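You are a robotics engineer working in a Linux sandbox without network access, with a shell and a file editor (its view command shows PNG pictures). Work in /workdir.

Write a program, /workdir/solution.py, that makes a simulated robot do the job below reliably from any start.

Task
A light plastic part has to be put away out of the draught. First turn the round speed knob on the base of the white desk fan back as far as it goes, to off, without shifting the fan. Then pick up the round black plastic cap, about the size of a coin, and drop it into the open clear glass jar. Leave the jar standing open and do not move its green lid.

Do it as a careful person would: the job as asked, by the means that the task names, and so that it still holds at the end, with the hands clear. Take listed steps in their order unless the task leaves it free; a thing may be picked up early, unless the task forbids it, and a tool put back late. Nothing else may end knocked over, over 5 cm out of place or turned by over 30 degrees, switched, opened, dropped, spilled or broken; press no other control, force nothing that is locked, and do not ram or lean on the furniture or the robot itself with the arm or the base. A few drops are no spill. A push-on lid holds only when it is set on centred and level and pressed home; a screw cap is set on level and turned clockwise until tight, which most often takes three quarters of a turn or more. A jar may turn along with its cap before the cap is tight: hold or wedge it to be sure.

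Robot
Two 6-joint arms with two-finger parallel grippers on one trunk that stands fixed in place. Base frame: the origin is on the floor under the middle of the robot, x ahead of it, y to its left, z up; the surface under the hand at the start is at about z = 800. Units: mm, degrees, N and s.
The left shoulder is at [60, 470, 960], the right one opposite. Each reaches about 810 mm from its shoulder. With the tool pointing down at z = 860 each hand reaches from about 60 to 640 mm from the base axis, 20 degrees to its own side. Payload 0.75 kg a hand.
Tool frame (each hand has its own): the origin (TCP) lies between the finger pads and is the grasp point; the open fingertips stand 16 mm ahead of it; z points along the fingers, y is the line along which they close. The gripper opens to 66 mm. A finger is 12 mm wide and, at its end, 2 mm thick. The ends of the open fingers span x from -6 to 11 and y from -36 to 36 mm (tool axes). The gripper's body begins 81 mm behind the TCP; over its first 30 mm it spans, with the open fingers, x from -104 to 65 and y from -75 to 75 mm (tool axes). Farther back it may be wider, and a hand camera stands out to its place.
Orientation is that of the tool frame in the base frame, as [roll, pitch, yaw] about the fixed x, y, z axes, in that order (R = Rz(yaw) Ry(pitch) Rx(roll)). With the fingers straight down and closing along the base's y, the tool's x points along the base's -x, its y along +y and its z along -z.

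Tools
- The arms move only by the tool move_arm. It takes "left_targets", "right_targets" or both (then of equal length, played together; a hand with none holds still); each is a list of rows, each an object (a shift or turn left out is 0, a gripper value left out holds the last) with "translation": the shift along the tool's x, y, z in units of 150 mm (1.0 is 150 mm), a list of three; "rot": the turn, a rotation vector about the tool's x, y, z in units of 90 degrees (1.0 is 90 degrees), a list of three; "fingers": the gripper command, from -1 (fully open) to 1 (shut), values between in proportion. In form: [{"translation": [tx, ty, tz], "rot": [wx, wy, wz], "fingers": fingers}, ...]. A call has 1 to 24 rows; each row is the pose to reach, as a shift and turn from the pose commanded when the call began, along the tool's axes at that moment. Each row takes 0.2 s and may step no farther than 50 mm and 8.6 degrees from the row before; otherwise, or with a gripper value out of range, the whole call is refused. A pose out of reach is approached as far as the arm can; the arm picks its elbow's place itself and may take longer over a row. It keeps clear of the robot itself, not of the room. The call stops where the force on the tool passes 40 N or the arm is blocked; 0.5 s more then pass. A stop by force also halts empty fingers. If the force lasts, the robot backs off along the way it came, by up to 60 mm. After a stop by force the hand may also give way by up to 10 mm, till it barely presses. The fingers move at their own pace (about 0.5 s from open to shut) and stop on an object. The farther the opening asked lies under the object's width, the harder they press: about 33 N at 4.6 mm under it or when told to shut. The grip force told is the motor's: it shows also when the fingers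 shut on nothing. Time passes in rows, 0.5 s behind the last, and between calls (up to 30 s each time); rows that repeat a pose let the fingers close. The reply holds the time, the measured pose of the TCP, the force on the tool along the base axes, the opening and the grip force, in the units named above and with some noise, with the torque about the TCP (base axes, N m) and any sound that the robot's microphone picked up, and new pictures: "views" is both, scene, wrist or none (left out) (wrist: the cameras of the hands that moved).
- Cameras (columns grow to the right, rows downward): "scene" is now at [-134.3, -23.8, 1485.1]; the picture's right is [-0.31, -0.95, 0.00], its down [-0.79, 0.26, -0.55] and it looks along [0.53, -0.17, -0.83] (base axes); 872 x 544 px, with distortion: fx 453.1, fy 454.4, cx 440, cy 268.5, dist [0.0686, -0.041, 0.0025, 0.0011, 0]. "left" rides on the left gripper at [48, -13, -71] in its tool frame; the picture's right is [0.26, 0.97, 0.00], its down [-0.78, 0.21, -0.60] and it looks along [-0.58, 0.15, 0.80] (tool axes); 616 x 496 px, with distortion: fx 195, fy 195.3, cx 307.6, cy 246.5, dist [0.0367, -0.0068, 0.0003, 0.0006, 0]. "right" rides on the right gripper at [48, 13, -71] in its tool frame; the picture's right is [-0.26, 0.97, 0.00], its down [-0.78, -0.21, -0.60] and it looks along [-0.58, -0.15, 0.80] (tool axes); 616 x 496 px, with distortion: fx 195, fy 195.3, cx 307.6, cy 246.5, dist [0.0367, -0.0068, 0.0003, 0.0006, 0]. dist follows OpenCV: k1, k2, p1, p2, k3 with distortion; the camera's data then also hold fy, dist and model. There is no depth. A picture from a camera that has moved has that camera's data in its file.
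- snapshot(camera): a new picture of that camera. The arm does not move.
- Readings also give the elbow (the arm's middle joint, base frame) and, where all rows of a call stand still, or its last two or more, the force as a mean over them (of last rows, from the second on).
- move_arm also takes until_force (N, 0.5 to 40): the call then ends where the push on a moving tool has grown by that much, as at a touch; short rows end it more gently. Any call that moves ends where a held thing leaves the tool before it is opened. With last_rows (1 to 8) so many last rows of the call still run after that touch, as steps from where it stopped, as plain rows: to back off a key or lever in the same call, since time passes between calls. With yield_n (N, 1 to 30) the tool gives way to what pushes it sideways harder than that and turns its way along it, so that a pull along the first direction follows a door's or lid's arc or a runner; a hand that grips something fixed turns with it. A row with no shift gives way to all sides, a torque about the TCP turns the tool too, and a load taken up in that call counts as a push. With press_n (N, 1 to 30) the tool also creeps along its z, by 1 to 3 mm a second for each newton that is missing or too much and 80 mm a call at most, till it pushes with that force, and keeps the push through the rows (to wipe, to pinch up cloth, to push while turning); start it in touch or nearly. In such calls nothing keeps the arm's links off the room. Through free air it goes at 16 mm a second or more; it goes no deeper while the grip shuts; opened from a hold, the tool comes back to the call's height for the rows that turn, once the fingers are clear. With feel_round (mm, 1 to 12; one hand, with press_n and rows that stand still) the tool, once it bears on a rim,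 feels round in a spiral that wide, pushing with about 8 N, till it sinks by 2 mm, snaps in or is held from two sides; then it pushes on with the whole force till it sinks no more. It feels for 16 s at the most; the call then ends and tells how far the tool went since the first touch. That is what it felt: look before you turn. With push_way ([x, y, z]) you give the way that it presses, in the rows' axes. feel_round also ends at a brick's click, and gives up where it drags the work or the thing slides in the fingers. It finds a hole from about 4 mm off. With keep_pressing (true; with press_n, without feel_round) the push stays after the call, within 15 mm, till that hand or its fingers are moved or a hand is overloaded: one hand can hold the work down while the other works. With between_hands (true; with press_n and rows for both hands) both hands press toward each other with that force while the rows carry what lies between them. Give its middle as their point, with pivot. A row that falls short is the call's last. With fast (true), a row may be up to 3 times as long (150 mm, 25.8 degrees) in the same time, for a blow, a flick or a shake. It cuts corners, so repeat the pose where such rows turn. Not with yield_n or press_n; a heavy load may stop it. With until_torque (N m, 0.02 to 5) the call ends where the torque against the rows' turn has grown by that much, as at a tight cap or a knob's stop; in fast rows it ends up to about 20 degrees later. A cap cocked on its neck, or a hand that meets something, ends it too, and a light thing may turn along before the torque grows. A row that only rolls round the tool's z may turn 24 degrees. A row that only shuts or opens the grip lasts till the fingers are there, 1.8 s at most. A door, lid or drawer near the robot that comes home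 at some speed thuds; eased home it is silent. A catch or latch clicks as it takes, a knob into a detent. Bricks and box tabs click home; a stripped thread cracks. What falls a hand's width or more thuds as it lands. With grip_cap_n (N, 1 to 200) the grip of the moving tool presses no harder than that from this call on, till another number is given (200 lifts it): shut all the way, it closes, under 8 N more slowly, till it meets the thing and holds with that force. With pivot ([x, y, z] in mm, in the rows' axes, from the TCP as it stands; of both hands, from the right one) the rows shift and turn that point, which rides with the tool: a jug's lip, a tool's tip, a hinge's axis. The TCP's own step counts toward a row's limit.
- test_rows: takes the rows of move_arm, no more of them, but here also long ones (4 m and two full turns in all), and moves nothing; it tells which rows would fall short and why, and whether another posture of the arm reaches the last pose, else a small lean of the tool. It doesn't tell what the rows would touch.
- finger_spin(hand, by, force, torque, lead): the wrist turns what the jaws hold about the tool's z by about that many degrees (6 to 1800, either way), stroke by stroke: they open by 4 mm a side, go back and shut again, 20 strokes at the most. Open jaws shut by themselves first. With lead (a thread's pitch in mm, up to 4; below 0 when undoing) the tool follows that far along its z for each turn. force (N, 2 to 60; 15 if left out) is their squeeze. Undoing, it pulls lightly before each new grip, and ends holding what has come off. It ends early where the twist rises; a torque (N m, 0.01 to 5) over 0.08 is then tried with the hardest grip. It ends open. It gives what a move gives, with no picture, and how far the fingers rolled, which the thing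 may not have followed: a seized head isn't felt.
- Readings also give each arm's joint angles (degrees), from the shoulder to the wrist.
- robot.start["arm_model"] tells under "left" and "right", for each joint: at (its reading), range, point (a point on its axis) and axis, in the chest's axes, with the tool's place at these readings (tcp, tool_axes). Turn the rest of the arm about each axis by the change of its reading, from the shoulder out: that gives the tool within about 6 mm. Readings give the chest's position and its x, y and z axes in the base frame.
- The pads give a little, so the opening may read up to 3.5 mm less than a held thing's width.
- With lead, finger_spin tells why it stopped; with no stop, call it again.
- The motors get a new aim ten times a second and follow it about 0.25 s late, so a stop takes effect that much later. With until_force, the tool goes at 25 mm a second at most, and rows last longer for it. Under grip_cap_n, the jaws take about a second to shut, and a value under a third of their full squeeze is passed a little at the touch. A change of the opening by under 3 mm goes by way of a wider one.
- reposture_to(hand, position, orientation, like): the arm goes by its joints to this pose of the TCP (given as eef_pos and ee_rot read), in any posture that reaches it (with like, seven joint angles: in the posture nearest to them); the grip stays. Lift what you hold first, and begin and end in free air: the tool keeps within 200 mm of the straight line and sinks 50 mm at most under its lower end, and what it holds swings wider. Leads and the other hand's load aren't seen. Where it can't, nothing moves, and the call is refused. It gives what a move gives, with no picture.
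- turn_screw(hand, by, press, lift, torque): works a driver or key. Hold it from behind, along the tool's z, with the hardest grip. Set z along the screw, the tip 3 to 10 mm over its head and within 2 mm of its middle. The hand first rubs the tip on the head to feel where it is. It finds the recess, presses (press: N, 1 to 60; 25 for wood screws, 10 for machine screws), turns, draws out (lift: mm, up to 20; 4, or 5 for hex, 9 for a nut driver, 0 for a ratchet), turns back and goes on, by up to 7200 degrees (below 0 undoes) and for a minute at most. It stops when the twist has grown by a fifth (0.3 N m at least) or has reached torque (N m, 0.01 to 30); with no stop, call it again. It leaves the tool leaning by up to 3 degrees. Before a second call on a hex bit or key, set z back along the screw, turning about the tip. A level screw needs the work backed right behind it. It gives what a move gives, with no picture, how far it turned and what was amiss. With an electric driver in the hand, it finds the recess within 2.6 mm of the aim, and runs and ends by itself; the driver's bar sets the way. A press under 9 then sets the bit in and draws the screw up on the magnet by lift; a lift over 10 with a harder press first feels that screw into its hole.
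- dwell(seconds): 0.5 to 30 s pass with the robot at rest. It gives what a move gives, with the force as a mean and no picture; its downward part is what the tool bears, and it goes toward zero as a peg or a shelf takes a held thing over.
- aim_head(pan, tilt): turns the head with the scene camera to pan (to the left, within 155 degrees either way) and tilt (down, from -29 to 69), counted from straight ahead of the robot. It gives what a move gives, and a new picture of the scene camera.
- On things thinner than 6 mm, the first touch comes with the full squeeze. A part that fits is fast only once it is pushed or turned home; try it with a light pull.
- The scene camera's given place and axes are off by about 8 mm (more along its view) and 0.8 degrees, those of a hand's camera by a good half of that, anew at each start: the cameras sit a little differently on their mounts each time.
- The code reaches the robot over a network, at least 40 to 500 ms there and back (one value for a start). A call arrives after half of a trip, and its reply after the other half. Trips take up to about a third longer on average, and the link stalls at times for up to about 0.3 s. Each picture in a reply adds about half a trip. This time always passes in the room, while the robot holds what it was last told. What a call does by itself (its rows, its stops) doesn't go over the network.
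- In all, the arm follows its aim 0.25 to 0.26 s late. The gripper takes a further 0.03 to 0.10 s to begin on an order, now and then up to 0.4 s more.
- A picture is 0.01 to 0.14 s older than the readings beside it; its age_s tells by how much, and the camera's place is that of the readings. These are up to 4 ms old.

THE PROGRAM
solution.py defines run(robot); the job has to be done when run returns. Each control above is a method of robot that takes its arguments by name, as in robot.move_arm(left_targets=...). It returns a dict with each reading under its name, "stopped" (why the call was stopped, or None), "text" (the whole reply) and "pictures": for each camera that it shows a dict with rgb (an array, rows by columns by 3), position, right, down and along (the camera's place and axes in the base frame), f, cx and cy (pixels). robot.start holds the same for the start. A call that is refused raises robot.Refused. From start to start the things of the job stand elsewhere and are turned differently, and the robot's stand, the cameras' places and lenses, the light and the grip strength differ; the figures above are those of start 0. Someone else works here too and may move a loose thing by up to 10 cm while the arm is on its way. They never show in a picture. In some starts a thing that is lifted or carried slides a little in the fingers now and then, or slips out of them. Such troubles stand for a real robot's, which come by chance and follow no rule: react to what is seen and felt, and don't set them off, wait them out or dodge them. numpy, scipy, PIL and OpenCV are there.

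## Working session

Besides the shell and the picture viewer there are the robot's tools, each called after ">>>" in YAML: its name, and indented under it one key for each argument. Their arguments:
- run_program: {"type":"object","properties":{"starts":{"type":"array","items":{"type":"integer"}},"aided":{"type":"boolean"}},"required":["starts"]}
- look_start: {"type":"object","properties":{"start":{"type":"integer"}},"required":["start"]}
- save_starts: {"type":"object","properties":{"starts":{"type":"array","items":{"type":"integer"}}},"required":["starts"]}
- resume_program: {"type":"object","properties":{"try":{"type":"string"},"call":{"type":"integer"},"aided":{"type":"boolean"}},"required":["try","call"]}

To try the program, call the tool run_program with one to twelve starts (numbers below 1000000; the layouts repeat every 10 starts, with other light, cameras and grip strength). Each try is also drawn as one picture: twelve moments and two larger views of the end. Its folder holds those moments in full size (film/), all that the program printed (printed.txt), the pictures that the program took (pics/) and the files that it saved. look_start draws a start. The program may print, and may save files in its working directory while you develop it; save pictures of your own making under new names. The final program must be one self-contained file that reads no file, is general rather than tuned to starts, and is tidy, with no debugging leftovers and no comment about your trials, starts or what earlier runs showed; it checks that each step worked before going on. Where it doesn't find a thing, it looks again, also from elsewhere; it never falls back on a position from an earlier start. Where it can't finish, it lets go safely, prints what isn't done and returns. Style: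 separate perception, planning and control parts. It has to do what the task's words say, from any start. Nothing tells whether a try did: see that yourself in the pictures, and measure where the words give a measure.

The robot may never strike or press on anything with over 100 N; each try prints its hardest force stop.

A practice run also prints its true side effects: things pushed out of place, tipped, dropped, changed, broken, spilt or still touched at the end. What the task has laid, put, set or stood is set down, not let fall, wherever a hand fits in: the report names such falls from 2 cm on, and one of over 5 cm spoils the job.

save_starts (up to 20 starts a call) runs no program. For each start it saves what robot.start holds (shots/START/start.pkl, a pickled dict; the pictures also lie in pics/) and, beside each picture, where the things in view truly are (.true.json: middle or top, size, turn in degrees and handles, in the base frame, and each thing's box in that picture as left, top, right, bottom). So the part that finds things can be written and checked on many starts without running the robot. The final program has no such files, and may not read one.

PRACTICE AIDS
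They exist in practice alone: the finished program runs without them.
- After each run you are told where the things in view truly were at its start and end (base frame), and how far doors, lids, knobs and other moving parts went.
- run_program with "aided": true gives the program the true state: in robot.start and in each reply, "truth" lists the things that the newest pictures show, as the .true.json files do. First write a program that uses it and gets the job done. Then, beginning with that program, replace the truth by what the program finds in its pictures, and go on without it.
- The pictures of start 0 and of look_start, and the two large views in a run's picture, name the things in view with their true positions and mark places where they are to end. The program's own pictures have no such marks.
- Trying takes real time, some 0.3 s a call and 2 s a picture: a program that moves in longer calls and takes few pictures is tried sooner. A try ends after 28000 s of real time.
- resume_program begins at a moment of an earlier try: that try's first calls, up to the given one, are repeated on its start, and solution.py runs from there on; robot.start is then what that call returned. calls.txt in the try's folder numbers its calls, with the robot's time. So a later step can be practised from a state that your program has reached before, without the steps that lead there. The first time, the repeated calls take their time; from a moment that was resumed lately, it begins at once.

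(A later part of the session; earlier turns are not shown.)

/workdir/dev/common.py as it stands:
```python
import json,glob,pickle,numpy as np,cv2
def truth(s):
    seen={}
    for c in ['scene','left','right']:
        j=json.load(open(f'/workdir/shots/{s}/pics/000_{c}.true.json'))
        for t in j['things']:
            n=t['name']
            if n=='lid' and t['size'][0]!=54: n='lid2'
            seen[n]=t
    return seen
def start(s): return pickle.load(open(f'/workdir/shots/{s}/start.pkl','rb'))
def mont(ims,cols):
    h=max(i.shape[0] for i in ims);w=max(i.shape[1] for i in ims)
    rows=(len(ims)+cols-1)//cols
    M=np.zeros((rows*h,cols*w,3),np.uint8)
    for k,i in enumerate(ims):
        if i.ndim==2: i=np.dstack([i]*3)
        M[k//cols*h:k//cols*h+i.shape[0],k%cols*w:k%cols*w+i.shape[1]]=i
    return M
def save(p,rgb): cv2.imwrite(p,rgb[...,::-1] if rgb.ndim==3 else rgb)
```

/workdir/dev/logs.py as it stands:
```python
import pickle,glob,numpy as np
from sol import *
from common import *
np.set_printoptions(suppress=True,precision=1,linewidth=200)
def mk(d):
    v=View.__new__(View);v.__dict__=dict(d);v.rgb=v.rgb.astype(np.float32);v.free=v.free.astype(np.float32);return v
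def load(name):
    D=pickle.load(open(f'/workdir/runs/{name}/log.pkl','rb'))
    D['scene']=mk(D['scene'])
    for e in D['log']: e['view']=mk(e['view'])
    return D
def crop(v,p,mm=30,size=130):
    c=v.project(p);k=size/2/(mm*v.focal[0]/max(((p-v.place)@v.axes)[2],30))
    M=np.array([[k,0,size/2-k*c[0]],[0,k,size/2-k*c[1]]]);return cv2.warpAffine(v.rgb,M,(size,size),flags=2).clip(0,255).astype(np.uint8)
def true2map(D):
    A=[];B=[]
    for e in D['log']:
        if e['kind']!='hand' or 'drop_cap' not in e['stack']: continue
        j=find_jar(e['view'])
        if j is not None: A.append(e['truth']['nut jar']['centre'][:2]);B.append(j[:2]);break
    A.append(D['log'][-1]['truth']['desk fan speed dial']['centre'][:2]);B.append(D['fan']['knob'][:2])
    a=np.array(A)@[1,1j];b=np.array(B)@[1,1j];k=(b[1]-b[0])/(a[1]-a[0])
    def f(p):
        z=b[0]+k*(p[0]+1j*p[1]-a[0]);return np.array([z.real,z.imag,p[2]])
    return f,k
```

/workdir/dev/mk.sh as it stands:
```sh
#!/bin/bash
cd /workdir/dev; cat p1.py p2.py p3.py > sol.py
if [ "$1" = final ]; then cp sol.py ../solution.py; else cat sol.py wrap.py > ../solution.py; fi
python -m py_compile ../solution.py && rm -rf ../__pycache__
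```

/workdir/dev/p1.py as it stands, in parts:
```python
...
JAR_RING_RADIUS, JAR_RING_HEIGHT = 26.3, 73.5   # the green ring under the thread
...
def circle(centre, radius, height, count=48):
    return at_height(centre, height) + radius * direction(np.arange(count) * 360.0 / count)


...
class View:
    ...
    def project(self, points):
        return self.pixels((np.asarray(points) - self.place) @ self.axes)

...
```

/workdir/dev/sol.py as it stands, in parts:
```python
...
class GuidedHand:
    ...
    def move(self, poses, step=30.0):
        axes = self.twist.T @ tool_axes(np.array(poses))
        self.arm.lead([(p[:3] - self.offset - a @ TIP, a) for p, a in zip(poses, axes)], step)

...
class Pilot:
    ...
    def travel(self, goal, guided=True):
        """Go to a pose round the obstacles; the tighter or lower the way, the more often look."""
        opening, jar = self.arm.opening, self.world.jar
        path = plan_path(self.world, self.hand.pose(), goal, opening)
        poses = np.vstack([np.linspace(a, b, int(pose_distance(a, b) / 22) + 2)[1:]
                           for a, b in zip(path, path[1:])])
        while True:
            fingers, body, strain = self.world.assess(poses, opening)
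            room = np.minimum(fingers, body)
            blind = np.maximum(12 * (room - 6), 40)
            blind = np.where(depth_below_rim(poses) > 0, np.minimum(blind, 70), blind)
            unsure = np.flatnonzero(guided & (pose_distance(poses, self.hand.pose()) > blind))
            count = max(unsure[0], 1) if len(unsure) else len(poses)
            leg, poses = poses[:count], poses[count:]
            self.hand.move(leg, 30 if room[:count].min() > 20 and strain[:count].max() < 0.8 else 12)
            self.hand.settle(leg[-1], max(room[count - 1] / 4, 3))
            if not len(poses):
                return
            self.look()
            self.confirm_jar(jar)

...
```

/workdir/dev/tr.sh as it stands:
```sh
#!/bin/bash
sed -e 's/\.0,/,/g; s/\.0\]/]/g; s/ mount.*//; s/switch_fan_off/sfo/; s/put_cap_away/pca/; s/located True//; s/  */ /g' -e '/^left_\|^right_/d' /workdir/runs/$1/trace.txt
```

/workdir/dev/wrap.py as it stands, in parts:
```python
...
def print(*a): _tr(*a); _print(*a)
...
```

```bash
cd /workdir/dev; python - <<'E'
s=open('p3.py').read()
s=s.replace('''            self.hand.move(leg, 30 if room[:count].min() > 20 and strain[:count].max() < 0.8 else 12)
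''','''            easy = room[:count].min() > 20 and strain[:count].max() < 0.8
            self.hand.move(leg, 30 if easy else 12)
''')
open('p3.py','w').write(s)
E
./mk.sh; awk 'length>100' sol.py; python -m pyflakes sol.py 2>&1 | head
```

```text
python3.13: No module named pyflakes
```

>>> run_program:
  starts: [40,42,43,44,46,47,48,49,51,55]

```text
start 40: the program ran to its end; ended at 200 s after 124 calls; force stops 0; side effects: none; picture: runs/014_start40/film.png
truly, at the start (base frame, mm): desk fan speed dial middle [480.0, -260.0, 847.0], turned to 80.0 degrees (shut 0.0, open 120.0); hinge cap middle [407.0, -102.0, 805.0], turned 173.0 degrees; nut jar middle [293.0, -2.0, 844.0], turned 135.0 degrees; desk fan vanes middle [480.0, -288.0, 1065.0], turned to 18380.2 degrees (shut 0.0, open 180.0); lid middle [380.0, 130.0, 807.0], turned -90.0 degrees; spray bottle trigger middle [350.0, 339.0, 1025.0], turned to -0.0 degrees (shut 0.0, open 20.0); spray bottle middle [350.0, 303.0, 935.0], turned -90.0 degrees; desk fan middle [480.0, -330.0, 999.0], turned 180.0 degrees; kitchen scale middle [558.0, 30.0, 809.0], turned 0.0 degrees; cleaning brush middle [515.0, 220.0, 817.0], turned -78.0 degrees; kitchen scale tare button middle [613.0, -56.0, 819.0], slid to -0.0 (shut 0.0, open 2.0); lid middle [610.0, 250.0, 847.0], turned -120.0 degrees
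truly, at the end (base frame, mm): desk fan speed dial middle [479.0, -260.0, 847.0], turned to -0.0 degrees (shut 0.0, open 120.0); hinge cap middle [291.0, 15.0, 812.0], turned -30.0 degrees; nut jar middle [293.0, -2.0, 844.0], turned 135.0 degrees; spray bottle trigger middle [350.0, 339.0, 1025.0], turned to -0.0 degrees (shut 0.0, open 20.0); lid middle [380.0, 130.0, 807.0], turned -90.0 degrees; desk fan vanes middle [480.0, -288.0, 1065.0], turned to 199909.2 degrees (shut 0.0, open 180.0); kitchen scale middle [558.0, 30.0, 809.0], turned 0.0 degrees; spray bottle middle [350.0, 303.0, 935.0], turned -90.0 degrees; desk fan middle [480.0, -330.0, 999.0], turned -180.0 degrees; kitchen scale tare button middle [613.0, -56.0, 819.0], slid to -0.0 (shut 0.0, open 2.0); cleaning brush middle [515.0, 220.0, 817.0], turned -78.0 degrees; cleaning rag middle [373.0, 548.0, 801.0], its own corners [[266.0, 645.0, 801.0], [274.0, 447.0, 801.0], [473.0, 455.0, 801.0], [465.0, 652.0, 801.0]], 100% lying open; test probe middle [677.0, -47.0, 806.0], turned -95.0 degrees
truly, parts that move: desk fan speed dial turns from 0 (shut) to 120 (open) degrees: 80 at the start, -0 to 83 on the way, -0 at the end; desk fan vanes turns from 0 (shut) to 180 (open) degrees: 18380.2 at the start, 18380.2 to 199909 on the way, 199909 at the end; spray bottle trigger turns from 0 (shut) to 20 (open) degrees: -0 at the start, -0 to -0 on the way, -0 at the end; kitchen scale tare button slides from 0 (shut) to 2 (open) mm: -0 at the start, -0 to -0 on the way, -0 at the end; middle right small parts cabinet drawer slides from 0 (shut) to 117 (open) mm: 0 at the start, 0 to 0 on the way, 0 at the end; top right small parts cabinet drawer slides from 0 (shut) to 117 (open) mm: 0 at the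 start, 0 to 0 on the way, 0 at the end; bottom right small parts cabinet drawer slides from 0 (shut) to 117 (open) mm: 0 at the start, 0 to 0 on the way, 0 at the end; desk lamp switch slides from 0 (shut) to 2 (open) mm: -0 at the start, -0 to -0 on the way, -0 at the end
The knob is at its stop, 0 mm from where it was first seen.
Trying again, because the cap is not where it was seen.
The cap lies in the jar.

start 42: the program ran to its end; ended at 206 s after 118 calls; force stops 0; side effects: none; picture: runs/014_start42/film.png
truly, at the start (base frame, mm): desk fan speed dial middle [480.0, -260.0, 847.0], turned to 80.0 degrees (shut 0.0, open 120.0); hinge cap middle [409.0, -166.0, 805.0], turned 172.0 degrees; nut jar middle [346.0, -53.0, 844.0], turned -64.0 degrees; desk fan vanes middle [480.0, -288.0, 1065.0], turned to 18279.0 degrees (shut 0.0, open 180.0); lid middle [380.0, 130.0, 807.0], turned -90.0 degrees; desk fan middle [480.0, -330.0, 999.0], turned 180.0 degrees; spray bottle trigger middle [350.0, 339.0, 1025.0], turned to -0.0 degrees (shut 0.0, open 20.0); spray bottle middle [350.0, 303.0, 935.0], turned -90.0 degrees; kitchen scale middle [558.0, 30.0, 809.0], turned 0.0 degrees; cleaning brush middle [515.0, 220.0, 817.0], turned -78.0 degrees; kitchen scale tare button middle [613.0, -56.0, 819.0], slid to -0.0 (shut 0.0, open 2.0); lid middle [610.0, 250.0, 847.0], turned -120.0 degrees
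truly, at the end (base frame, mm): desk fan speed dial middle [480.0, -260.0, 847.0], turned to -0.0 degrees (shut 0.0, open 120.0); hinge cap middle [346.0, -54.0, 809.0], turned 160.0 degrees; nut jar middle [346.0, -53.0, 844.0], turned -64.0 degrees; spray bottle trigger middle [350.0, 339.0, 1025.0], turned to -0.0 degrees (shut 0.0, open 20.0); lid middle [380.0, 130.0, 807.0], turned -90.0 degrees; desk fan vanes middle [480.0, -288.0, 1065.0], turned to 222194.8 degrees (shut 0.0, open 180.0); kitchen scale middle [558.0, 30.0, 809.0], turned 0.0 degrees; spray bottle middle [350.0, 303.0, 935.0], turned -90.0 degrees; desk fan middle [480.0, -330.0, 999.0], turned -180.0 degrees; kitchen scale tare button middle [613.0, -56.0, 819.0], slid to -0.0 (shut 0.0, open 2.0); cleaning brush middle [515.0, 220.0, 817.0], turned -78.0 degrees; cleaning rag middle [373.0, 548.0, 801.0], its own corners [[266.0, 645.0, 801.0], [274.0, 447.0, 801.0], [473.0, 455.0, 801.0], [465.0, 652.0, 801.0]], 100% lying open; test probe middle [677.0, -47.0, 806.0], turned -95.0 degrees
truly, parts that move: desk fan speed dial turns from 0 (shut) to 120 (open) degrees: 80 at the start, -0 to 80.5 on the way, -0 at the end; desk fan vanes turns from 0 (shut) to 180 (open) degrees: 18279 at the start, 18279 to 222195 on the way, 222195 at the end; spray bottle trigger turns from 0 (shut) to 20 (open) degrees: -0 at the start, -0 to -0 on the way, -0 at the end; kitchen scale tare button slides from 0 (shut) to 2 (open) mm: -0 at the start, -0 to -0 on the way, -0 at the end; middle right small parts cabinet drawer slides from 0 (shut) to 117 (open) mm: 0 at the start, 0 to 0 on the way, 0 at the end; top right small parts cabinet drawer slides from 0 (shut) to 117 (open) mm: 0 at the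 start, 0 to 0 on the way, 0 at the end; bottom right small parts cabinet drawer slides from 0 (shut) to 117 (open) mm: 0 at the start, 0 to 0 on the way, 0 at the end; desk lamp switch slides from 0 (shut) to 2 (open) mm: -0 at the start, -0 to -0 on the way, -0 at the end
The knob is at its stop, 0 mm from where it was first seen.
Trying again, because the cap is not where it was seen.
The cap lies in the jar.

start 43: the program ran to its end; ended at 273 s after 157 calls; force stops 0; side effects: none; picture: runs/014_start43/film.png
truly, at the start (base frame, mm): desk fan speed dial middle [480.0, -210.0, 847.0], turned to 80.0 degrees (shut 0.0, open 120.0); hinge cap middle [416.0, -7.0, 805.0], turned -62.0 degrees; nut jar middle [302.0, -29.0, 844.0], turned -161.0 degrees; desk fan vanes middle [480.0, -238.0, 1065.0], turned to 18405.5 degrees (shut 0.0, open 180.0); desk fan middle [480.0, -280.0, 999.0], turned 180.0 degrees; lid middle [380.0, 180.0, 807.0], turned -90.0 degrees; spray bottle trigger middle [350.0, 389.0, 1025.0], turned to -0.0 degrees (shut 0.0, open 20.0); spray bottle middle [350.0, 352.0, 935.0], turned -90.0 degrees; kitchen scale middle [558.0, 80.0, 809.0], turned 0.0 degrees; cleaning brush middle [515.0, 270.0, 817.0], turned -78.0 degrees; kitchen scale tare button middle [613.0, -6.0, 819.0], slid to -0.0 (shut 0.0, open 2.0)
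truly, at the end (base frame, mm): desk fan speed dial middle [480.0, -210.0, 847.0], turned to -0.0 degrees (shut 0.0, open 120.0); hinge cap middle [320.0, -25.0, 813.0], turned -130.0 degrees; nut jar middle [302.0, -29.0, 844.0], turned -161.0 degrees; spray bottle trigger middle [350.0, 389.0, 1025.0], turned to -0.0 degrees (shut 0.0, open 20.0); desk fan vanes middle [480.0, -238.0, 1065.0], turned to 315403.7 degrees (shut 0.0, open 180.0); desk fan middle [480.0, -280.0, 999.0], turned 180.0 degrees; lid middle [380.0, 180.0, 807.0], turned -90.0 degrees; kitchen scale middle [558.0, 80.0, 809.0], turned 0.0 degrees; spray bottle middle [350.0, 352.0, 935.0], turned -90.0 degrees; kitchen scale tare button middle [613.0, -6.0, 819.0], slid to -0.0 (shut 0.0, open 2.0); test probe middle [677.0, 3.0, 806.0], turned -95.0 degrees; cleaning brush middle [515.0, 270.0, 817.0], turned -78.0 degrees; cleaning rag middle [373.0, 598.0, 801.0], its own corners [[266.0, 695.0, 801.0], [274.0, 497.0, 801.0], [473.0, 505.0, 801.0], [465.0, 702.0, 801.0]], 100% lying open; test probe middle [716.0, 43.0, 806.0], turned -86.0 degrees
truly, parts that move: desk fan speed dial turns from 0 (shut) to 120 (open) degrees: 80 at the start, -0 to 83.5 on the way, -0 at the end; desk fan vanes turns from 0 (shut) to 180 (open) degrees: 18405.5 at the start, 18405.5 to 315404 on the way, 315404 at the end; spray bottle trigger turns from 0 (shut) to 20 (open) degrees: -0 at the start, -0 to -0 on the way, -0 at the end; kitchen scale tare button slides from 0 (shut) to 2 (open) mm: -0 at the start, -0 to -0 on the way, -0 at the end; slotted terminal screw turns from 0 (shut) to 340 (open) degrees: 0 at the start, 0 to 0 on the way, 0 at the end; cross-head terminal screw turns from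 0 (shut) to 340 (open) degrees: 0 at the start, 0 to 0 on the way, 0 at the end; middle right small parts cabinet drawer slides from 0 (shut) to 117 (open) mm: 0 at the start, 0 to 0 on the way, 0 at the end; top right small parts cabinet drawer slides from 0 (shut) to 117 (open) mm: 0 at the start, 0 to 0 on the way, 0 at the end
Trying again, because the fingers do not come to lie round the knob.
The knob is at its stop, 0 mm from where it was first seen.
The cap lies in the jar.

start 44: the program ran to its end; ended at 183 s after 106 calls; force stops 0; side effects: none; picture: runs/014_start44/film.png
truly, at the start (base frame, mm): desk fan speed dial middle [480.0, -260.0, 847.0], turned to 80.0 degrees (shut 0.0, open 120.0); hinge cap middle [340.0, -132.0, 805.0], turned -63.0 degrees; nut jar middle [386.0, -43.0, 844.0], turned 146.0 degrees; desk fan vanes middle [480.0, -288.0, 1065.0], turned to 17343.1 degrees (shut 0.0, open 180.0); spray bottle trigger middle [350.0, 339.0, 1025.0], turned to -0.0 degrees (shut 0.0, open 20.0); desk fan middle [480.0, -330.0, 999.0], turned 180.0 degrees; spray bottle middle [350.0, 302.0, 935.0], turned -90.0 degrees; cleaning rag middle [373.0, 548.0, 801.0], its own corners [[266.0, 645.0, 801.0], [274.0, 447.0, 801.0], [473.0, 455.0, 801.0], [465.0, 652.0, 801.0]], 100% lying open; radio board middle [535.0, 485.0, 809.0], turned -114.0 degrees; cross-head terminal screw middle [523.0, 344.0, 828.0], turned to 0.0 degrees (shut 0.0, open 340.0); terminal block middle [525.0, 360.0, 813.0], turned -97.0 degrees; lamp driver board middle [525.0, 590.0, 809.0], turned -71.0 degrees; stripped cable end middle [632.0, 393.0, 820.0], turned -70.0 degrees; cleaning brush middle [515.0, 220.0, 817.0], turned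 -78.0 degrees; cable lug block middle [640.0, 370.0, 812.0], turned -70.0 degrees; lid middle [610.0, 250.0, 847.0], turned -120.0 degrees
truly, at the end (base frame, mm): desk fan speed dial middle [480.0, -260.0, 847.0], turned to -0.0 degrees (shut 0.0, open 120.0); hinge cap middle [387.0, -44.0, 809.0], turned -61.0 degrees; nut jar middle [386.0, -43.0, 844.0], turned 146.0 degrees; spray bottle trigger middle [350.0, 339.0, 1025.0], turned to -0.0 degrees (shut 0.0, open 20.0); desk fan vanes middle [480.0, -288.0, 1065.0], turned to 186597.1 degrees (shut 0.0, open 180.0); desk fan middle [480.0, -330.0, 999.0], turned 180.0 degrees; kitchen scale middle [558.0, 30.0, 809.0], turned 0.0 degrees; kitchen scale tare button middle [613.0, -56.0, 819.0], slid to -0.0 (shut 0.0, open 2.0); spray bottle middle [350.0, 302.0, 935.0], turned -90.0 degrees; lid middle [380.0, 130.0, 807.0], turned -90.0 degrees; cleaning rag middle [373.0, 548.0, 801.0], its own corners [[266.0, 645.0, 801.0], [274.0, 447.0, 801.0], [473.0, 455.0, 801.0], [465.0, 652.0, 801.0]], 100% lying open; test probe middle [677.0, -47.0, 806.0], turned -95.0 degrees; radio board middle [535.0, 485.0, 809.0], turned -114.0 degrees; cross-head terminal screw middle [523.0, 344.0, 828.0], turned to 0.0 degrees (shut 0.0, open 340.0); terminal block middle [525.0, 360.0, 813.0], turned -97.0 degrees; lamp driver board middle [525.0, 590.0, 809.0], turned -71.0 degrees
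truly, parts that move: desk fan speed dial turns from 0 (shut) to 120 (open) degrees: 80 at the start, -0 to 80.4 on the way, -0 at the end; desk fan vanes turns from 0 (shut) to 180 (open) degrees: 17343.1 at the start, 17343.1 to 186597 on the way, 186597 at the end; spray bottle trigger turns from 0 (shut) to 20 (open) degrees: -0 at the start, -0 to -0 on the way, -0 at the end; cross-head terminal screw turns from 0 (shut) to 340 (open) degrees: 0 at the start, 0 to 0 on the way, 0 at the end; kitchen scale tare button slides from 0 (shut) to 2 (open) mm: -0 at the start, -0 to -0 on the way, -0 at the end; middle right small parts cabinet drawer slides from 0 (shut) to 117 (open) mm: 0 at the start, 0 to 0 on the way, 0 at the end; bottom right small parts cabinet drawer slides from 0 (shut) to 117 (open) mm: 0 at the start, 0 to 0 on the way, 0 at the end
The knob is at its stop, 0 mm from where it was first seen.
The cap lies in the jar.

start 46: the program ran to its end; ended at 211 s after 120 calls; force stops 0; side effects: none; picture: runs/014_start46/film.png
truly, at the start (base frame, mm): desk fan speed dial middle [480.0, -210.0, 847.0], turned to 80.0 degrees (shut 0.0, open 120.0); hinge cap middle [382.0, -45.0, 805.0], turned 116.0 degrees; nut jar middle [313.0, -39.0, 844.0], turned -121.0 degrees; desk fan vanes middle [480.0, -238.0, 1065.0], turned to 18253.7 degrees (shut 0.0, open 180.0); desk fan middle [480.0, -280.0, 999.0], turned 180.0 degrees; lid middle [380.0, 180.0, 807.0], turned -90.0 degrees; spray bottle trigger middle [350.0, 389.0, 1025.0], turned to -0.0 degrees (shut 0.0, open 20.0); spray bottle middle [350.0, 353.0, 935.0], turned -90.0 degrees; kitchen scale middle [558.0, 80.0, 809.0], turned 0.0 degrees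; cleaning brush middle [515.0, 270.0, 817.0], turned -78.0 degrees; kitchen scale tare button middle [613.0, -6.0, 819.0], slid to -0.0 (shut 0.0, open 2.0)
truly, at the end (base frame, mm): desk fan speed dial middle [480.0, -210.0, 847.0], turned to -0.0 degrees (shut 0.0, open 120.0); hinge cap middle [358.0, -129.0, 809.0], turned -74.0 degrees; nut jar middle [358.0, -127.0, 844.0], turned -119.0 degrees; desk fan vanes middle [480.0, -238.0, 1065.0], turned to 214581.1 degrees (shut 0.0, open 180.0); spray bottle trigger middle [350.0, 389.0, 1025.0], turned to -0.0 degrees (shut 0.0, open 20.0); desk fan middle [480.0, -280.0, 999.0], turned -180.0 degrees; spray bottle middle [350.0, 353.0, 935.0], turned -90.0 degrees; kitchen scale tare button middle [613.0, -6.0, 819.0], slid to -0.0 (shut 0.0, open 2.0); kitchen scale middle [558.0, 80.0, 809.0], turned 0.0 degrees; lid middle [380.0, 180.0, 807.0], turned -90.0 degrees; test probe middle [677.0, 3.0, 806.0], turned -95.0 degrees; cleaning rag middle [373.0, 598.0, 801.0], its own corners [[266.0, 695.0, 801.0], [274.0, 497.0, 801.0], [473.0, 505.0, 801.0], [465.0, 702.0, 801.0]], 100% lying open; test probe middle [716.0, 43.0, 806.0], turned -86.0 degrees; cleaning brush middle [515.0, 270.0, 817.0], turned -78.0 degrees
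truly, parts that move: desk fan speed dial turns from 0 (shut) to 120 (open) degrees: 80 at the start, -0 to 80.5 on the way, -0 at the end; desk fan vanes turns from 0 (shut) to 180 (open) degrees: 18253.7 at the start, 18253.7 to 214581 on the way, 214581 at the end; spray bottle trigger turns from 0 (shut) to 20 (open) degrees: -0 at the start, -0 to -0 on the way, -0 at the end; kitchen scale tare button slides from 0 (shut) to 2 (open) mm: -0 at the start, -0 to -0 on the way, -0 at the end; slotted terminal screw turns from 0 (shut) to 340 (open) degrees: 0 at the start, 0 to 0 on the way, 0 at the end; middle right small parts cabinet drawer slides from 0 (shut) to 117 (open) mm: 0 at the start, 0 to 0 on the way, 0 at the end; top right small parts cabinet drawer slides from 0 (shut) to 117 (open) mm: 0 at the start, 0 to 0 on the way, 0 at the end; bottom right small parts cabinet drawer slides from 0 (shut) to 117 (open) mm: 0 at the start, 0 to 0 on the way, 0 at the end
The knob is at its stop, 0 mm from where it was first seen.
The cap lies in the jar.

start 47: the simulator could not run this start; take another

start 48: the program ran to its end; ended at 203 s after 113 calls; force stops 0; side effects: none; picture: runs/014_start48/film.png
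truly, at the start (base frame, mm): desk fan speed dial middle [530.0, -260.0, 847.0], turned to 80.0 degrees (shut 0.0, open 120.0); hinge cap middle [420.0, -185.0, 805.0], turned 138.0 degrees; nut jar middle [391.0, -92.0, 844.0], turned -59.0 degrees; spray bottle trigger middle [400.0, 339.0, 1025.0], turned to -0.0 degrees (shut 0.0, open 20.0); desk fan vanes middle [530.0, -288.0, 1065.0], turned to 17469.6 degrees (shut 0.0, open 180.0); spray bottle middle [400.0, 302.0, 935.0], turned -90.0 degrees; desk fan middle [530.0, -330.0, 999.0], turned 180.0 degrees; cleaning rag middle [423.0, 548.0, 801.0], its own corners [[316.0, 645.0, 801.0], [324.0, 447.0, 801.0], [523.0, 455.0, 801.0], [515.0, 652.0, 801.0]], 100% lying open; slotted terminal screw middle [577.0, 376.0, 828.0], turned to 0.0 degrees (shut 0.0, open 340.0); cross-head terminal screw middle [573.0, 344.0, 828.0], turned to 0.0 degrees (shut 0.0, open 340.0); radio board middle [585.0, 485.0, 809.0], turned -114.0 degrees; terminal block middle [575.0, 360.0, 813.0], turned -97.0 degrees; lamp driver board middle [575.0, 590.0, 809.0], turned -71.0 degrees; sooted glass fuse middle [646.0, 542.0, 803.0], turned -55.0 degrees; stripped cable end middle [682.0, 393.0, 820.0], turned -70.0 degrees; cleaning brush middle [565.0, 220.0, 817.0], turned -78.0 degrees
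truly, at the end (base frame, mm): desk fan speed dial middle [530.0, -260.0, 847.0], turned to -0.0 degrees (shut 0.0, open 120.0); hinge cap middle [391.0, -95.0, 809.0], turned 130.0 degrees; nut jar middle [391.0, -92.0, 844.0], turned -59.0 degrees; spray bottle trigger middle [400.0, 339.0, 1025.0], turned to -0.0 degrees (shut 0.0, open 20.0); lid middle [430.0, 130.0, 807.0], turned -90.0 degrees; spray bottle middle [400.0, 302.0, 935.0], turned -90.0 degrees; desk fan vanes middle [530.0, -288.0, 1065.0], turned to 202630.3 degrees (shut 0.0, open 180.0); cleaning rag middle [423.0, 548.0, 801.0], its own corners [[316.0, 645.0, 801.0], [324.0, 447.0, 801.0], [523.0, 455.0, 801.0], [515.0, 652.0, 801.0]], 100% lying open; kitchen scale middle [608.0, 30.0, 809.0], turned 0.0 degrees; slotted terminal screw middle [577.0, 376.0, 828.0], turned to 0.0 degrees (shut 0.0, open 340.0); cross-head terminal screw middle [573.0, 344.0, 828.0], turned to 0.0 degrees (shut 0.0, open 340.0); radio board middle [585.0, 485.0, 809.0], turned -114.0 degrees; desk fan middle [530.0, -330.0, 999.0], turned 180.0 degrees; terminal block middle [575.0, 360.0, 813.0], turned -97.0 degrees; lamp driver board middle [575.0, 590.0, 809.0], turned -71.0 degrees; cleaning brush middle [565.0, 220.0, 817.0], turned -78.0 degrees
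truly, parts that move: desk fan speed dial turns from 0 (shut) to 120 (open) degrees: 80 at the start, -0 to 83.7 on the way, -0 at the end; spray bottle trigger turns from 0 (shut) to 20 (open) degrees: -0 at the start, -0 to -0 on the way, -0 at the end; desk fan vanes turns from 0 (shut) to 180 (open) degrees: 17469.6 at the start, 17469.6 to 202630 on the way, 202630 at the end; slotted terminal screw turns from 0 (shut) to 340 (open) degrees: 0 at the start, 0 to 0 on the way, 0 at the end; cross-head terminal screw turns from 0 (shut) to 340 (open) degrees: 0 at the start, 0 to 0 on the way, 0 at the end; kitchen scale tare button slides from 0 (shut) to 2 (open) mm: -0 at the start, -0 to -0 on the way, -0 at the end; middle right small parts cabinet drawer slides from 0 (shut) to 117 (open) mm: 0 at the start, 0 to 0 on the way, 0 at the end; bottom right small parts cabinet drawer slides from 0 (shut) to 117 (open) mm: 0 at the start, 0 to 0 on the way, 0 at the end
Trying again, because the fingers did not shut on the knob.
The knob is at its stop, 1 mm from where it was first seen.
Trying again, because the jar has been moved.
Trying again, because the jar has been moved.
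The cap lies in the jar.

start 49: the program ran to its end; ended at 224 s after 110 calls; force stops 0; side effects: none; picture: runs/014_start49/film.png
truly, at the start (base frame, mm): desk fan speed dial middle [480.0, -260.0, 847.0], turned to 80.0 degrees (shut 0.0, open 120.0); hinge cap middle [321.0, -117.0, 805.0], turned 118.0 degrees; nut jar middle [370.0, -11.0, 844.0], turned -163.0 degrees; desk fan vanes middle [480.0, -288.0, 1065.0], turned to 18658.4 degrees (shut 0.0, open 180.0); desk fan middle [480.0, -330.0, 999.0], turned 180.0 degrees; lid middle [380.0, 130.0, 807.0], turned -90.0 degrees; spray bottle middle [350.0, 303.0, 935.0], turned -90.0 degrees; kitchen scale middle [558.0, 30.0, 809.0], turned 0.0 degrees; cleaning brush middle [515.0, 220.0, 817.0], turned -78.0 degrees; kitchen scale tare button middle [613.0, -56.0, 819.0], slid to -0.0 (shut 0.0, open 2.0); spares drawer middle [423.0, 130.0, 680.0], slid to 0.0 (shut 0.0, open 300.0)
truly, at the end (base frame, mm): desk fan speed dial middle [480.0, -260.0, 847.0], turned to -0.0 degrees (shut 0.0, open 120.0); hinge cap middle [390.0, -11.0, 812.0], turned 43.0 degrees; nut jar middle [370.0, -11.0, 844.0], turned -163.0 degrees; spray bottle trigger middle [350.0, 339.0, 1025.0], turned to -0.0 degrees (shut 0.0, open 20.0); desk fan vanes middle [480.0, -288.0, 1065.0], turned to 235555.0 degrees (shut 0.0, open 180.0); desk fan middle [480.0, -330.0, 999.0], turned 180.0 degrees; lid middle [380.0, 130.0, 807.0], turned -90.0 degrees; kitchen scale middle [558.0, 30.0, 809.0], turned 0.0 degrees; kitchen scale tare button middle [613.0, -56.0, 819.0], slid to -0.0 (shut 0.0, open 2.0); spray bottle middle [350.0, 303.0, 935.0], turned -90.0 degrees; test probe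 middle [677.0, -47.0, 806.0], turned -95.0 degrees; cleaning rag middle [373.0, 548.0, 801.0], its own corners [[266.0, 645.0, 801.0], [274.0, 447.0, 801.0], [473.0, 455.0, 801.0], [465.0, 652.0, 801.0]], 100% lying open; cleaning brush middle [515.0, 220.0, 817.0], turned -78.0 degrees; test probe middle [716.0, -7.0, 806.0], turned -86.0 degrees
truly, parts that move: desk fan speed dial turns from 0 (shut) to 120 (open) degrees: 80 at the start, -0 to 80.2 on the way, -0 at the end; desk fan vanes turns from 0 (shut) to 180 (open) degrees: 18658.4 at the start, 18658.4 to 235555 on the way, 235555 at the end; kitchen scale tare button slides from 0 (shut) to 2 (open) mm: -0 at the start, -0 to -0 on the way, -0 at the end; spares drawer slides from 0 (shut) to 300 (open) mm: 0 at the start, 0 to 0 on the way, 0 at the end; spray bottle trigger turns from 0 (shut) to 20 (open) degrees: -0 at the start, -0 to -0 on the way, -0 at the end; middle right small parts cabinet drawer slides from 0 (shut) to 117 (open) mm: 0 at the start, 0 to 0 on the way, 0 at the end; top right small parts cabinet drawer slides from 0 (shut) to 117 (open) mm: 0 at the start, 0 to 0 on the way, 0 at the end; bottom right small parts cabinet drawer slides from 0 (shut) to 117 (open) mm: 0 at the start, 0 to 0 on the way, 0 at the end
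The knob is at its stop, 0 mm from where it was first seen.
Trying again, because the jar has been moved.
The cap lies in the jar.

start 51: the simulator could not run this start; take another

start 55: the program ran to its end; ended at 194 s after 99 calls; force stops 0; side effects: none; picture: runs/014_start55/film.png
truly, at the start (base frame, mm): desk fan speed dial middle [530.0, -310.0, 847.0], turned to 80.0 degrees (shut 0.0, open 120.0); hinge cap middle [342.0, -127.0, 805.0], turned -144.0 degrees; nut jar middle [433.0, -111.0, 844.0], turned -69.0 degrees; desk fan vanes middle [530.0, -338.0, 1065.0], turned to 18304.3 degrees (shut 0.0, open 180.0); desk fan middle [530.0, -380.0, 999.0], turned 180.0 degrees; spray bottle trigger middle [400.0, 289.0, 1025.0], turned to -0.0 degrees (shut 0.0, open 20.0); lid middle [430.0, 80.0, 807.0], turned -90.0 degrees; spray bottle middle [400.0, 253.0, 935.0], turned -90.0 degrees; cleaning brush middle [565.0, 170.0, 817.0], turned -78.0 degrees; kitchen scale middle [608.0, -20.0, 809.0], turned 0.0 degrees; spares drawer middle [473.0, 80.0, 680.0], slid to 0.0 (shut 0.0, open 300.0)
truly, at the end (base frame, mm): desk fan speed dial middle [530.0, -310.0, 847.0], turned to -0.0 degrees (shut 0.0, open 120.0); hinge cap middle [438.0, -110.0, 809.0], turned -128.0 degrees; nut jar middle [433.0, -111.0, 844.0], turned -70.0 degrees; desk fan vanes middle [530.0, -338.0, 1065.0], turned to 250778.4 degrees (shut 0.0, open 180.0); desk fan middle [530.0, -380.0, 999.0], turned -180.0 degrees; kitchen scale middle [608.0, -20.0, 809.0], turned 0.0 degrees; spray bottle trigger middle [400.0, 289.0, 1025.0], turned to -0.0 degrees (shut 0.0, open 20.0); kitchen scale tare button middle [663.0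, -106.0, 819.0], slid to -0.0 (shut 0.0, open 2.0); lid middle [430.0, 80.0, 807.0], turned -90.0 degrees; test probe middle [727.0, -97.0, 806.0], turned -95.0 degrees; cleaning brush middle [565.0, 170.0, 817.0], turned -78.0 degrees; test probe middle [766.0, -57.0, 806.0], turned -86.0 degrees; spray bottle middle [400.0, 253.0, 935.0], turned -90.0 degrees; spares drawer middle [473.0, 80.0, 680.0], slid to 0.0 (shut 0.0, open 300.0); cleaning rag middle [423.0, 498.0, 801.0], its own corners [[316.0, 595.0, 801.0], [324.0, 397.0, 801.0], [523.0, 405.0, 801.0], [515.0, 602.0, 801.0]], 100% lying open; top right small parts cabinet drawer middle [868.0, -205.0, 960.0], slid to 0.0 (shut 0.0, open 117.0)
truly, parts that move: desk fan speed dial turns from 0 (shut) to 120 (open) degrees: 80 at the start, 0 to 80 on the way, -0 at the end; desk fan vanes turns from 0 (shut) to 180 (open) degrees: 18304.3 at the start, 18304.3 to 250778 on the way, 250778 at the end; spray bottle trigger turns from 0 (shut) to 20 (open) degrees: -0 at the start, -0 to -0 on the way, -0 at the end; spares drawer slides from 0 (shut) to 300 (open) mm: 0 at the start, 0 to 0 on the way, 0 at the end; kitchen scale tare button slides from 0 (shut) to 2 (open) mm: -0 at the start, -0 to -0 on the way, -0 at the end; top right small parts cabinet drawer slides from 0 (shut) to 117 (open) mm: 0 at the start, 0 to 0 on the way, 0 at the end; middle right small parts cabinet drawer slides from 0 (shut) to 117 (open) mm: 0 at the start, 0 to 0 on the way, 0 at the end; bottom right small parts cabinet drawer slides from 0 (shut) to 117 (open) mm: 0 at the start, 0 to 0 on the way, 0 at the end
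The knob is at its stop, 1 mm from where it was first seen.
The cap lies in the jar.
```

```bash
cd /workdir/dev; for r in 48 49; do echo == $r; ./tr.sh 014_start$r | grep -v '^ *\(lead\)' | sed 's/attempt>//' | cut -c1-170 | grep -B7 -A4 'Trying again'; done
```

```text
== 48
53 t=85.6 centre>read_knob>look>look>picture 1 [532.7, -250.3, 859.5] w 50.4 0.1 F [-0.4, -0.8, -2.2] 
 look 20 pose [ 549.5 -263.3 846.4 96.9 52.8] offset [15.2 1.7 -6.3] twist [1.8 0.5 0.9]
 jar None
54 t=None centre>read_knob>look>look_from_head 0 None w None None F None 
 jar [406.5 -89. 873.5]
 knob (array([ 548.7, -257.3, 848. ]), 22.0)
55 t=91.4 stroke>set_fingers 2 [532.3, -246.8, 868.6] w 10.4 11.8 F [-16, -9.9, 3.6] click
Trying again, because the fingers did not shut on the knob.
56 t=92.7 set_fingers 2 [534.9, -245.6, 872.9] w 50.4 0.0 F [-9.6, -8.2, 0.5] 
 path [ 551.7 -258.5 859.7 96.5 52.3] -> [ 545.1 -246.8 858.9 108.9 53. ] 2 min 5 19 5.1 cpu 0.0
57 t=94.7 travel>move>lead>follow 6 [525.5, -232.8, 870.8] w 50.4 0.0 F [21.8, 20.8, -6.6] 
58 t=95.7 read_knob>look>look>picture 1 [525.7, -232.7, 871] w 50.4 0.0 F [6.4, 6.8, -1.7] 
--
 jar [407.2 -90.2 873.5]
 cap [ 437.1 -182.5] 1.01 2.24
83 t=141.5 pick>settle>move>lead>follow 4 [421.1, -185.7, 831] w 44.0 0.1 F [2.4, 3.2, 5.4] 
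84 t=142.4 pick>confirm_cap>look>look>picture 1 [421, -185.8, 830.5] w 44.0 0.1 F [1.7, 1.4, -0.9] 
 look 33 pose [ 435.9 -182.5 814.7 82.2 0.1] offset [15.3 6.9 0.1] twist [ 1.8 -0.1 -0.2]
 jar [ 447.3 -117.5 873.5]
 cap [ 437.1 -182.5] 0.89 2.36
Trying again, because the jar has been moved.
 path [ 435.9 -182.5 814.7 82.2 0.1] -> [ 421.1 -147.5 950. 90. 0. ] 5 min 24 17 0.0 cpu 1.5
85 t=146.8 search>travel>move>lead>follow 4 [409.3, -192.5, 894.9] w 44.0 0.1 F [-1, -2.2, -8.1] 
86 t=147.7 search>travel>look>look>picture 1 [409, -192.4, 895.3] w 44.0 0.1 F [7.1, 5.5, 0] 
 look 34 pose [ 423.7 -189.6 880.1 86.8 0.6] offset [15.1 6.5 0.7] twist [ 1.9 0.1 -0. ]
 jar [406.8 -89.7 873.5]
Trying again, because the jar has been moved.
 path [ 423.7 -189.6 880.1 86.8 0.6] -> [ 361.1 -147.5 950. 150. 20. ] 2 min 46 33 0.0 cpu 0.0
87 t=152.8 search>travel>move>lead>follow 16 [340.2, -148, 964.9] w 44.0 0.1 F [9.5, 15.8, 1.8] 
88 t=153.8 search>look>look>picture 1 [340.4, -148.4, 965.4] w 44.0 0.1 F [0.3, -1.3, -3.4] 
 look 35 pose [ 359.2 -147.6 952. 150.5 19.6] offset [11.5 5.4 0.4] twist [2.1 1. 0.5]
== 49
76 t=159.4 pick>travel>move>lead>follow 5 [319, -123, 934.1] w 45.0 0.1 F [-11.7, -15.7, -3.5] 
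77 t=160.5 pick>confirm_cap>look>look>picture 1 [319.4, -123.5, 934.2] w 44.3 0.1 F [5.4, 5.6, -1.5] 
 look 33 pose [ 319.4 -117.2 914.9 31.7 0.7] offset [ 3.6 7. -3.4] twist [-2.4 -2.8 5.2]
 jar None
78 t=None pick>confirm_cap>look>look_from_head 0 None w None None F None 
 jar [367.5 -3.9 873.5]
 cap [ 320. -111.1] 1.58 1.72
Trying again, because the jar has been moved.
 path [ 319.4 -117.2 914.9 31.7 0.7] -> [ 294. -142.1 950. 30. -20. ] 2 min 85 59 0.0 cpu 0.0
79 t=164.4 search>travel>move>lead>follow 4 [289.4, -151.6, 972.5] w 44.3 0.0 F [9.7, 13.1, 2.8] 
80 t=165.6 search>look>look>picture 1 [288.6, -152.5, 972.3] w 44.3 0.1 F [-0.9, 0.1, -3.7] 
 look 35 pose [ 294.7 -141.1 956.4 29.9 -20.7] offset [4.3 9.6 0.2] twist [-2.8 -3.4 5.2]
```

```bash
cd /workdir/dev; ./tr.sh 014_start48 | sed 's/attempt>//' | cut -c1-170 | grep -v 'jar\|look_from' | awk '$1==44,$1==56'; echo; ./tr.sh 014_start49 | grep '^ *\(jar\|look\)' | grep -v None | cut -c1-60 | tail -n +20 | head -24 | paste - - ; cat > t34.py <<'E'
from logs import *
D=load('014_start48');a=D['log'][33]['view'];b=D['log'][20]['view']
ia=a.rgb.astype(np.uint8).copy()
for j,c in (([447.3,-117.5],(255,0,0)),([407,-90],(0,255,255))):
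    for p in a.project(circle(j,JAR_RING_RADIUS,JAR_RING_HEIGHT)): cv2.circle(ia,tuple(int(x) for x in np.clip(p,-1e4,1e4)),2,c,-1)
save('/tmp/a.png',mont([ia,b.rgb.astype(np.uint8)],2))
E
python t34.py
```

```text
44 t=74.1 stroke>set_fingers 2 [526.5, -248, 858.7] w 50.4 0.0 F [0.1, 0.8, -1.7] 
45 t=75.0 read_knob>look>look>picture 1 [526.6, -247.9, 858.8] w 50.4 0.0 F [-8.5, -9.6, -1.5] 
 look 16 pose [ 549.5 -257.2 844.8 128.5 52.8] offset [13.9 2.4 -7.1] twist [1.7 0.4 0.5]
 knob (array([ 548.7, -256.9, 848. ]), 25.0)
47 t=79.4 swing>move>lead>follow 8 [534.9, -250.3, 859.5] w 50.4 0.0 F [-23.4, -20.1, 2.1] 
 lead [-1. -2.8 -0.5] [ 0.2 0.1 -0.6]
48 t=80.3 centre>read_knob>look>look>picture 1 [534.8, -250.3, 860.3] w 50.4 0.1 F [-17.7, -14.5, 0.1] 
 look 18 pose [ 552. -263.1 847.1 97.2 53.1] offset [15.5 2. -6.4] twist [1.8 0.6 0.9]
 knob (array([ 549.2, -257.2, 848. ]), 21.5)
50 t=82.9 centre>settle>move>lead>follow 1 [533.6, -249.3, 859.6] w 50.4 0.1 F [16.7, 13.1, -3] 
51 t=83.8 centre>settle>move>lead>follow 1 [533.8, -249.9, 856.9] w 50.4 0.1 F [27.6, 22.3, -6.4] 
52 t=84.8 centre>settle>move>lead>follow 1 [532.7, -250.3, 859.2] w 50.4 0.0 F [26.3, 20.3, -6.8] 
53 t=85.6 centre>read_knob>look>look>picture 1 [532.7, -250.3, 859.5] w 50.4 0.1 F [-0.4, -0.8, -2.2] 
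 look 20 pose [ 549.5 -263.3 846.4 96.9 52.8] offset [15.2 1.7 -6.3] twist [1.8 0.5 0.9]
 knob (array([ 548.7, -257.3, 848. ]), 22.0)
55 t=91.4 stroke>set_fingers 2 [532.3, -246.8, 868.6] w 10.4 11.8 F [-16, -9.9, 3.6] click
Trying again, because the fingers did not shut on the knob.
56 t=92.7 set_fingers 2 [534.9, -245.6, 872.9] w 50.4 0.0 F [-9.6, -8.2, 0.5] 

 look 16 pose [ 484.9 -255.7 850.3 120.9 53.5] offset [ 7.6 	 jar [367.1 -3.9 873.5]
 look 18 pose [ 481.5 -262.9 843.3 87.2 52.2] offset [ 7.1 1	 jar [367.1 -3.9 873.5]
 look 20 pose [ 482.2 -257.8 846.4 88.5 53.3] offset [ 7.3 1	 jar [367.1 -3.9 873.5]
 look 22 pose [ 484.3 -255.5 848.1 120.9 53.5] offset [ 7.6 	 jar [367.5 -3.9 873.5]
 look 24 pose [ 480.7 -262.7 845.1 87.7 52.6] offset [ 7.3 1	 jar [367.1 -3.9 873.5]
 look 26 pose [ 481.5 -257.5 846.7 88.2 52.8] offset [ 6.7 1	 jar [367.1 -3.9 873.5]
 look 28 pose [ 483.4 -256. 847. 100.4 53. ] offset [ 8.3 12	 jar [367.1 -3.9 873.5]
 look 30 pose [ 479.2 -242.1 857.3 102.6 53.6] offset [ 6.7 	 jar [367.5 -3.9 873.5]
 look 32 pose [ 291.8 -145.7 948.2 30.3 -23. ] offset [ 4. 1	 jar [269.6 142. 873.5]
 look 33 pose [ 319.4 -117.2 914.9 31.7 0.7] offset [ 3.6 7.	 jar [367.5 -3.9 873.5]
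 look 35 pose [ 294.7 -141.1 956.4 29.9 -20.7] offset [4.3 9	 jar [367.1 -3.9 873.5]
 look 37 pose [ 320.2 -115.1 914. 31.7 0.6] offset [ 3.9 7.1	 jar [367.5 -3.9 873.5]
```

View /tmp/a.png

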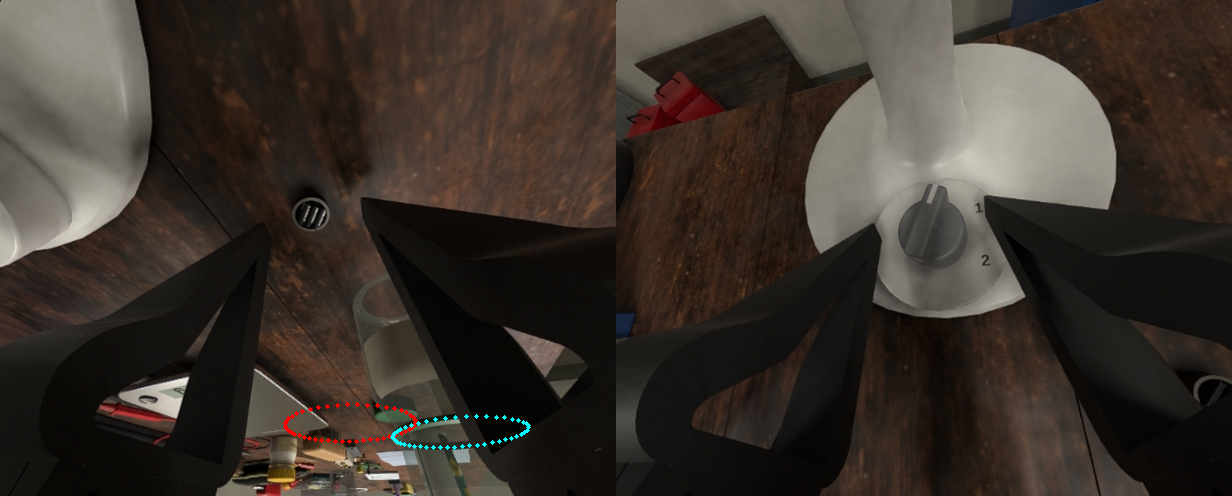

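```bash
cd /workdir/dev; cat > t35.py <<'E'
import os,re,numpy as np,sys
np.set_printoptions(suppress=True,precision=1,linewidth=200)
for r in sorted(os.listdir('/workdir/runs')):
    if r<sys.argv[1] or not os.path.exists(f'/workdir/runs/{r}/trace.txt'): continue
    last=None;out=[];z=None
    for l in open(f'/workdir/runs/{r}/trace.txt'):
        m=re.match(r'\s+look .*pose \[(.*?)\]',l)
        if m: z=float(m[1].split()[2])
        m=re.match(r'(\d+) t=(\S+) (\S*) \d+ (\[.*?\]) w (\S+)',l)
        if not m: continue
        p=np.array(eval(m[4]));w=float(m[5])
        if 'stroke>set_f' in m[3] and w<40: out.append(f'z{z-800:.0f} dz{(p-last)[2]:+.1f} h{np.linalg.norm((p-last)[:2]):.1f} w{w:.0f}')
        last=p
    print(r[1:3],r[9:],' | '.join(out))
E
python t35.py 008; python - <<'E'
import sys; sys.path.insert(0,'/workdir/dev')
from common import *
print(truth(0)['desk fan speed dial'])
E
```

```text
08 1 z47 dz-2.6 h1.1 w31 | z44 dz-0.9 h0.6 w31 | z44 dz-0.5 h0.4 w31 | z45 dz-0.8 h0.4 w31
08 7 z46 dz+1.4 h0.3 w32 | z45 dz+0.2 h0.4 w31 | z44 dz-1.1 h1.1 w31 | z44 dz+4.7 h0.2 w30 | z45 dz-0.4 h0.8 w31 | z45 dz+0.8 h0.9 w31
09 20 z46 dz+0.0 h0.5 w31 | z46 dz-0.6 h0.1 w31 | z45 dz+0.3 h0.1 w31 | z45 dz-0.1 h0.6 w31
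09 22 z47 dz+0.7 h0.3 w32 | z46 dz-0.3 h1.1 w30 | z46 dz-0.2 h0.4 w31 | z45 dz+0.9 h0.6 w31
09 23 z46 dz-2.3 h0.8 w31 | z45 dz-1.9 h1.3 w31 | z45 dz+4.6 h0.9 w30 | z46 dz+0.2 h0.7 w31
09 24 z44 dz+0.3 h0.3 w32 | z45 dz+0.6 h0.6 w30 | z46 dz+0.0 h0.9 w30 | z46 dz+1.7 h0.9 w31
09 25 z46 dz-1.0 h1.2 w31 | z45 dz+0.3 h1.2 w30 | z47 dz+1.5 h0.9 w30 | z47 dz+1.5 h0.5 w30
09 26 z47 dz+1.8 h1.4 w30 | z46 dz-0.7 h1.5 w32 | z46 dz+0.5 h1.3 w30 | z44 dz+0.6 h2.0 w31
09 28 z44 dz+0.4 h0.4 w30 | z49 dz+3.4 h0.8 w30 | z47 dz+0.0 h0.4 w30 | z47 dz+0.5 h1.4 w30
11 30 z46 dz-2.9 h1.1 w31 | z46 dz-0.1 h0.7 w31 | z46 dz-2.2 h1.0 w31 | z46 dz-1.7 h1.2 w31
11 32 z46 dz+0.8 h0.6 w31 | z46 dz-1.3 h1.3 w31 | z46 dz+0.2 h1.3 w31 | z46 dz-0.3 h0.6 w31
11 35 z46 dz-0.1 h0.5 w32 | z46 dz-3.5 h0.7 w31 | z46 dz+1.3 h0.6 w30 | z44 dz+0.5 h0.4 w31
11 36 z44 dz-3.1 h0.9 w31 | z45 dz-0.1 h0.6 w31 | z47 dz+4.1 h2.2 w30 | z47 dz+3.8 h2.4 w30
11 38 z44 dz+0.8 h0.4 w31 | z47 dz-3.8 h1.7 w31 | z44 dz+0.2 h1.0 w31 | z46 dz+1.4 h0.3 w31
12 31 z45 dz+0.9 h0.9 w31 | z46 dz-0.3 h0.4 w30 | z46 dz+3.0 h1.2 w30 | z46 dz-0.2 h0.2 w31
12 32 z46 dz+0.7 h0.8 w31 | z46 dz-1.5 h0.3 w31 | z46 dz+0.0 h0.6 w31 | z45 dz+1.1 h0.1 w31
12 33 z47 dz+3.5 h1.0 w31 | z46 dz-1.8 h0.1 w31 | z46 dz-0.2 h0.9 w30 | z46 dz+0.3 h1.1 w30
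12 34 z48 dz+0.1 h0.7 w32 | z46 dz-1.2 h1.1 w31 | z46 dz-0.8 h0.7 w31 | z47 dz+0.6 h0.4 w31
12 36 z46 dz-1.4 h0.6 w31 | z47 dz+0.7 h3.2 w31 | z44 dz-2.2 h1.2 w31 | z46 dz-0.5 h0.5 w31
12 39 z46 dz+0.0 h0.7 w32 | z46 dz+0.2 h0.8 w31 | z47 dz-0.3 h0.8 w31 | z46 dz-0.1 h1.4 w31
13 31 z45 dz+2.8 h3.4 w31 | z48 dz+1.2 h1.0 w31 | z47 dz-0.6 h1.2 w30 | z46 dz+1.1 h0.3 w30
13 33 z48 dz+0.4 h2.0 w31 | z46 dz+0.4 h0.4 w31 | z47 dz+0.5 h0.6 w30 | z48 dz-0.1 h0.5 w30
13 39 z45 dz+0.3 h0.5 w31 | z46 dz-0.3 h0.9 w30 | z46 dz+0.7 h0.6 w30 | z47 dz+0.8 h0.5 w30
13 41 z45 dz+1.0 h2.2 w31 | z46 dz+4.2 h2.5 w31 | z47 dz+1.1 h0.6 w31 | z46 dz+0.3 h1.6 w31 | z43 dz-1.8 h0.4 w31
13 45 z44 dz-1.1 h1.2 w32 | z46 dz+1.5 h1.6 w30 | z46 dz+1.4 h1.3 w30 | z46 dz+0.8 h0.4 w31
14 40 z46 dz-0.4 h1.0 w31 | z46 dz+1.8 h0.6 w31 | z46 dz+1.2 h1.1 w31 | z46 dz+0.6 h0.7 w31
14 42 z46 dz+0.1 h0.5 w31 | z47 dz+0.7 h1.7 w30 | z47 dz+1.2 h0.9 w30 | z47 dz+0.1 h0.2 w31
14 43 z44 dz+3.5 h1.7 w31 | z45 dz+4.5 h1.7 w31 | z48 dz+3.2 h1.8 w30 | z45 dz+0.0 h1.0 w31
14 44 z47 dz+1.2 h0.2 w31 | z45 dz+1.1 h0.6 w31 | z45 dz+0.9 h0.2 w31 | z46 dz+1.2 h0.2 w31
14 46 z45 dz+1.0 h0.5 w31 | z45 dz+0.9 h2.7 w31 | z45 dz+0.5 h0.1 w30 | z44 dz+0.4 h0.4 w31
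14 48 z48 dz+0.7 h1.8 w30 | z46 dz+4.6 h4.0 w31 | z46 dz+9.1 h3.5 w10 | z45 dz+4.9 h3.2 w30
14 49 z47 dz+2.8 h1.3 w32 | z48 dz+1.4 h0.6 w30 | z46 dz+0.8 h0.9 w31 | z47 dz+0.1 h0.3 w31
14 55 z47 dz+0.3 h0.1 w31 | z46 dz+1.2 h0.4 w30 | z45 dz+0.3 h0.3 w30
{'name': 'desk fan speed dial', 'centre': [480.0, -260.0, 847.0], 'handles': [[480.0, -260.0, 846.0]], 'moves': 'turns', 'axis': [0.0, 0.0, -1.0], 'pivot': [480.0, -260.0, 836.0], 'now': 80.0, 'shut_open': [0.0, 120.0], 'box': [312, 254, 328, 274]}
```

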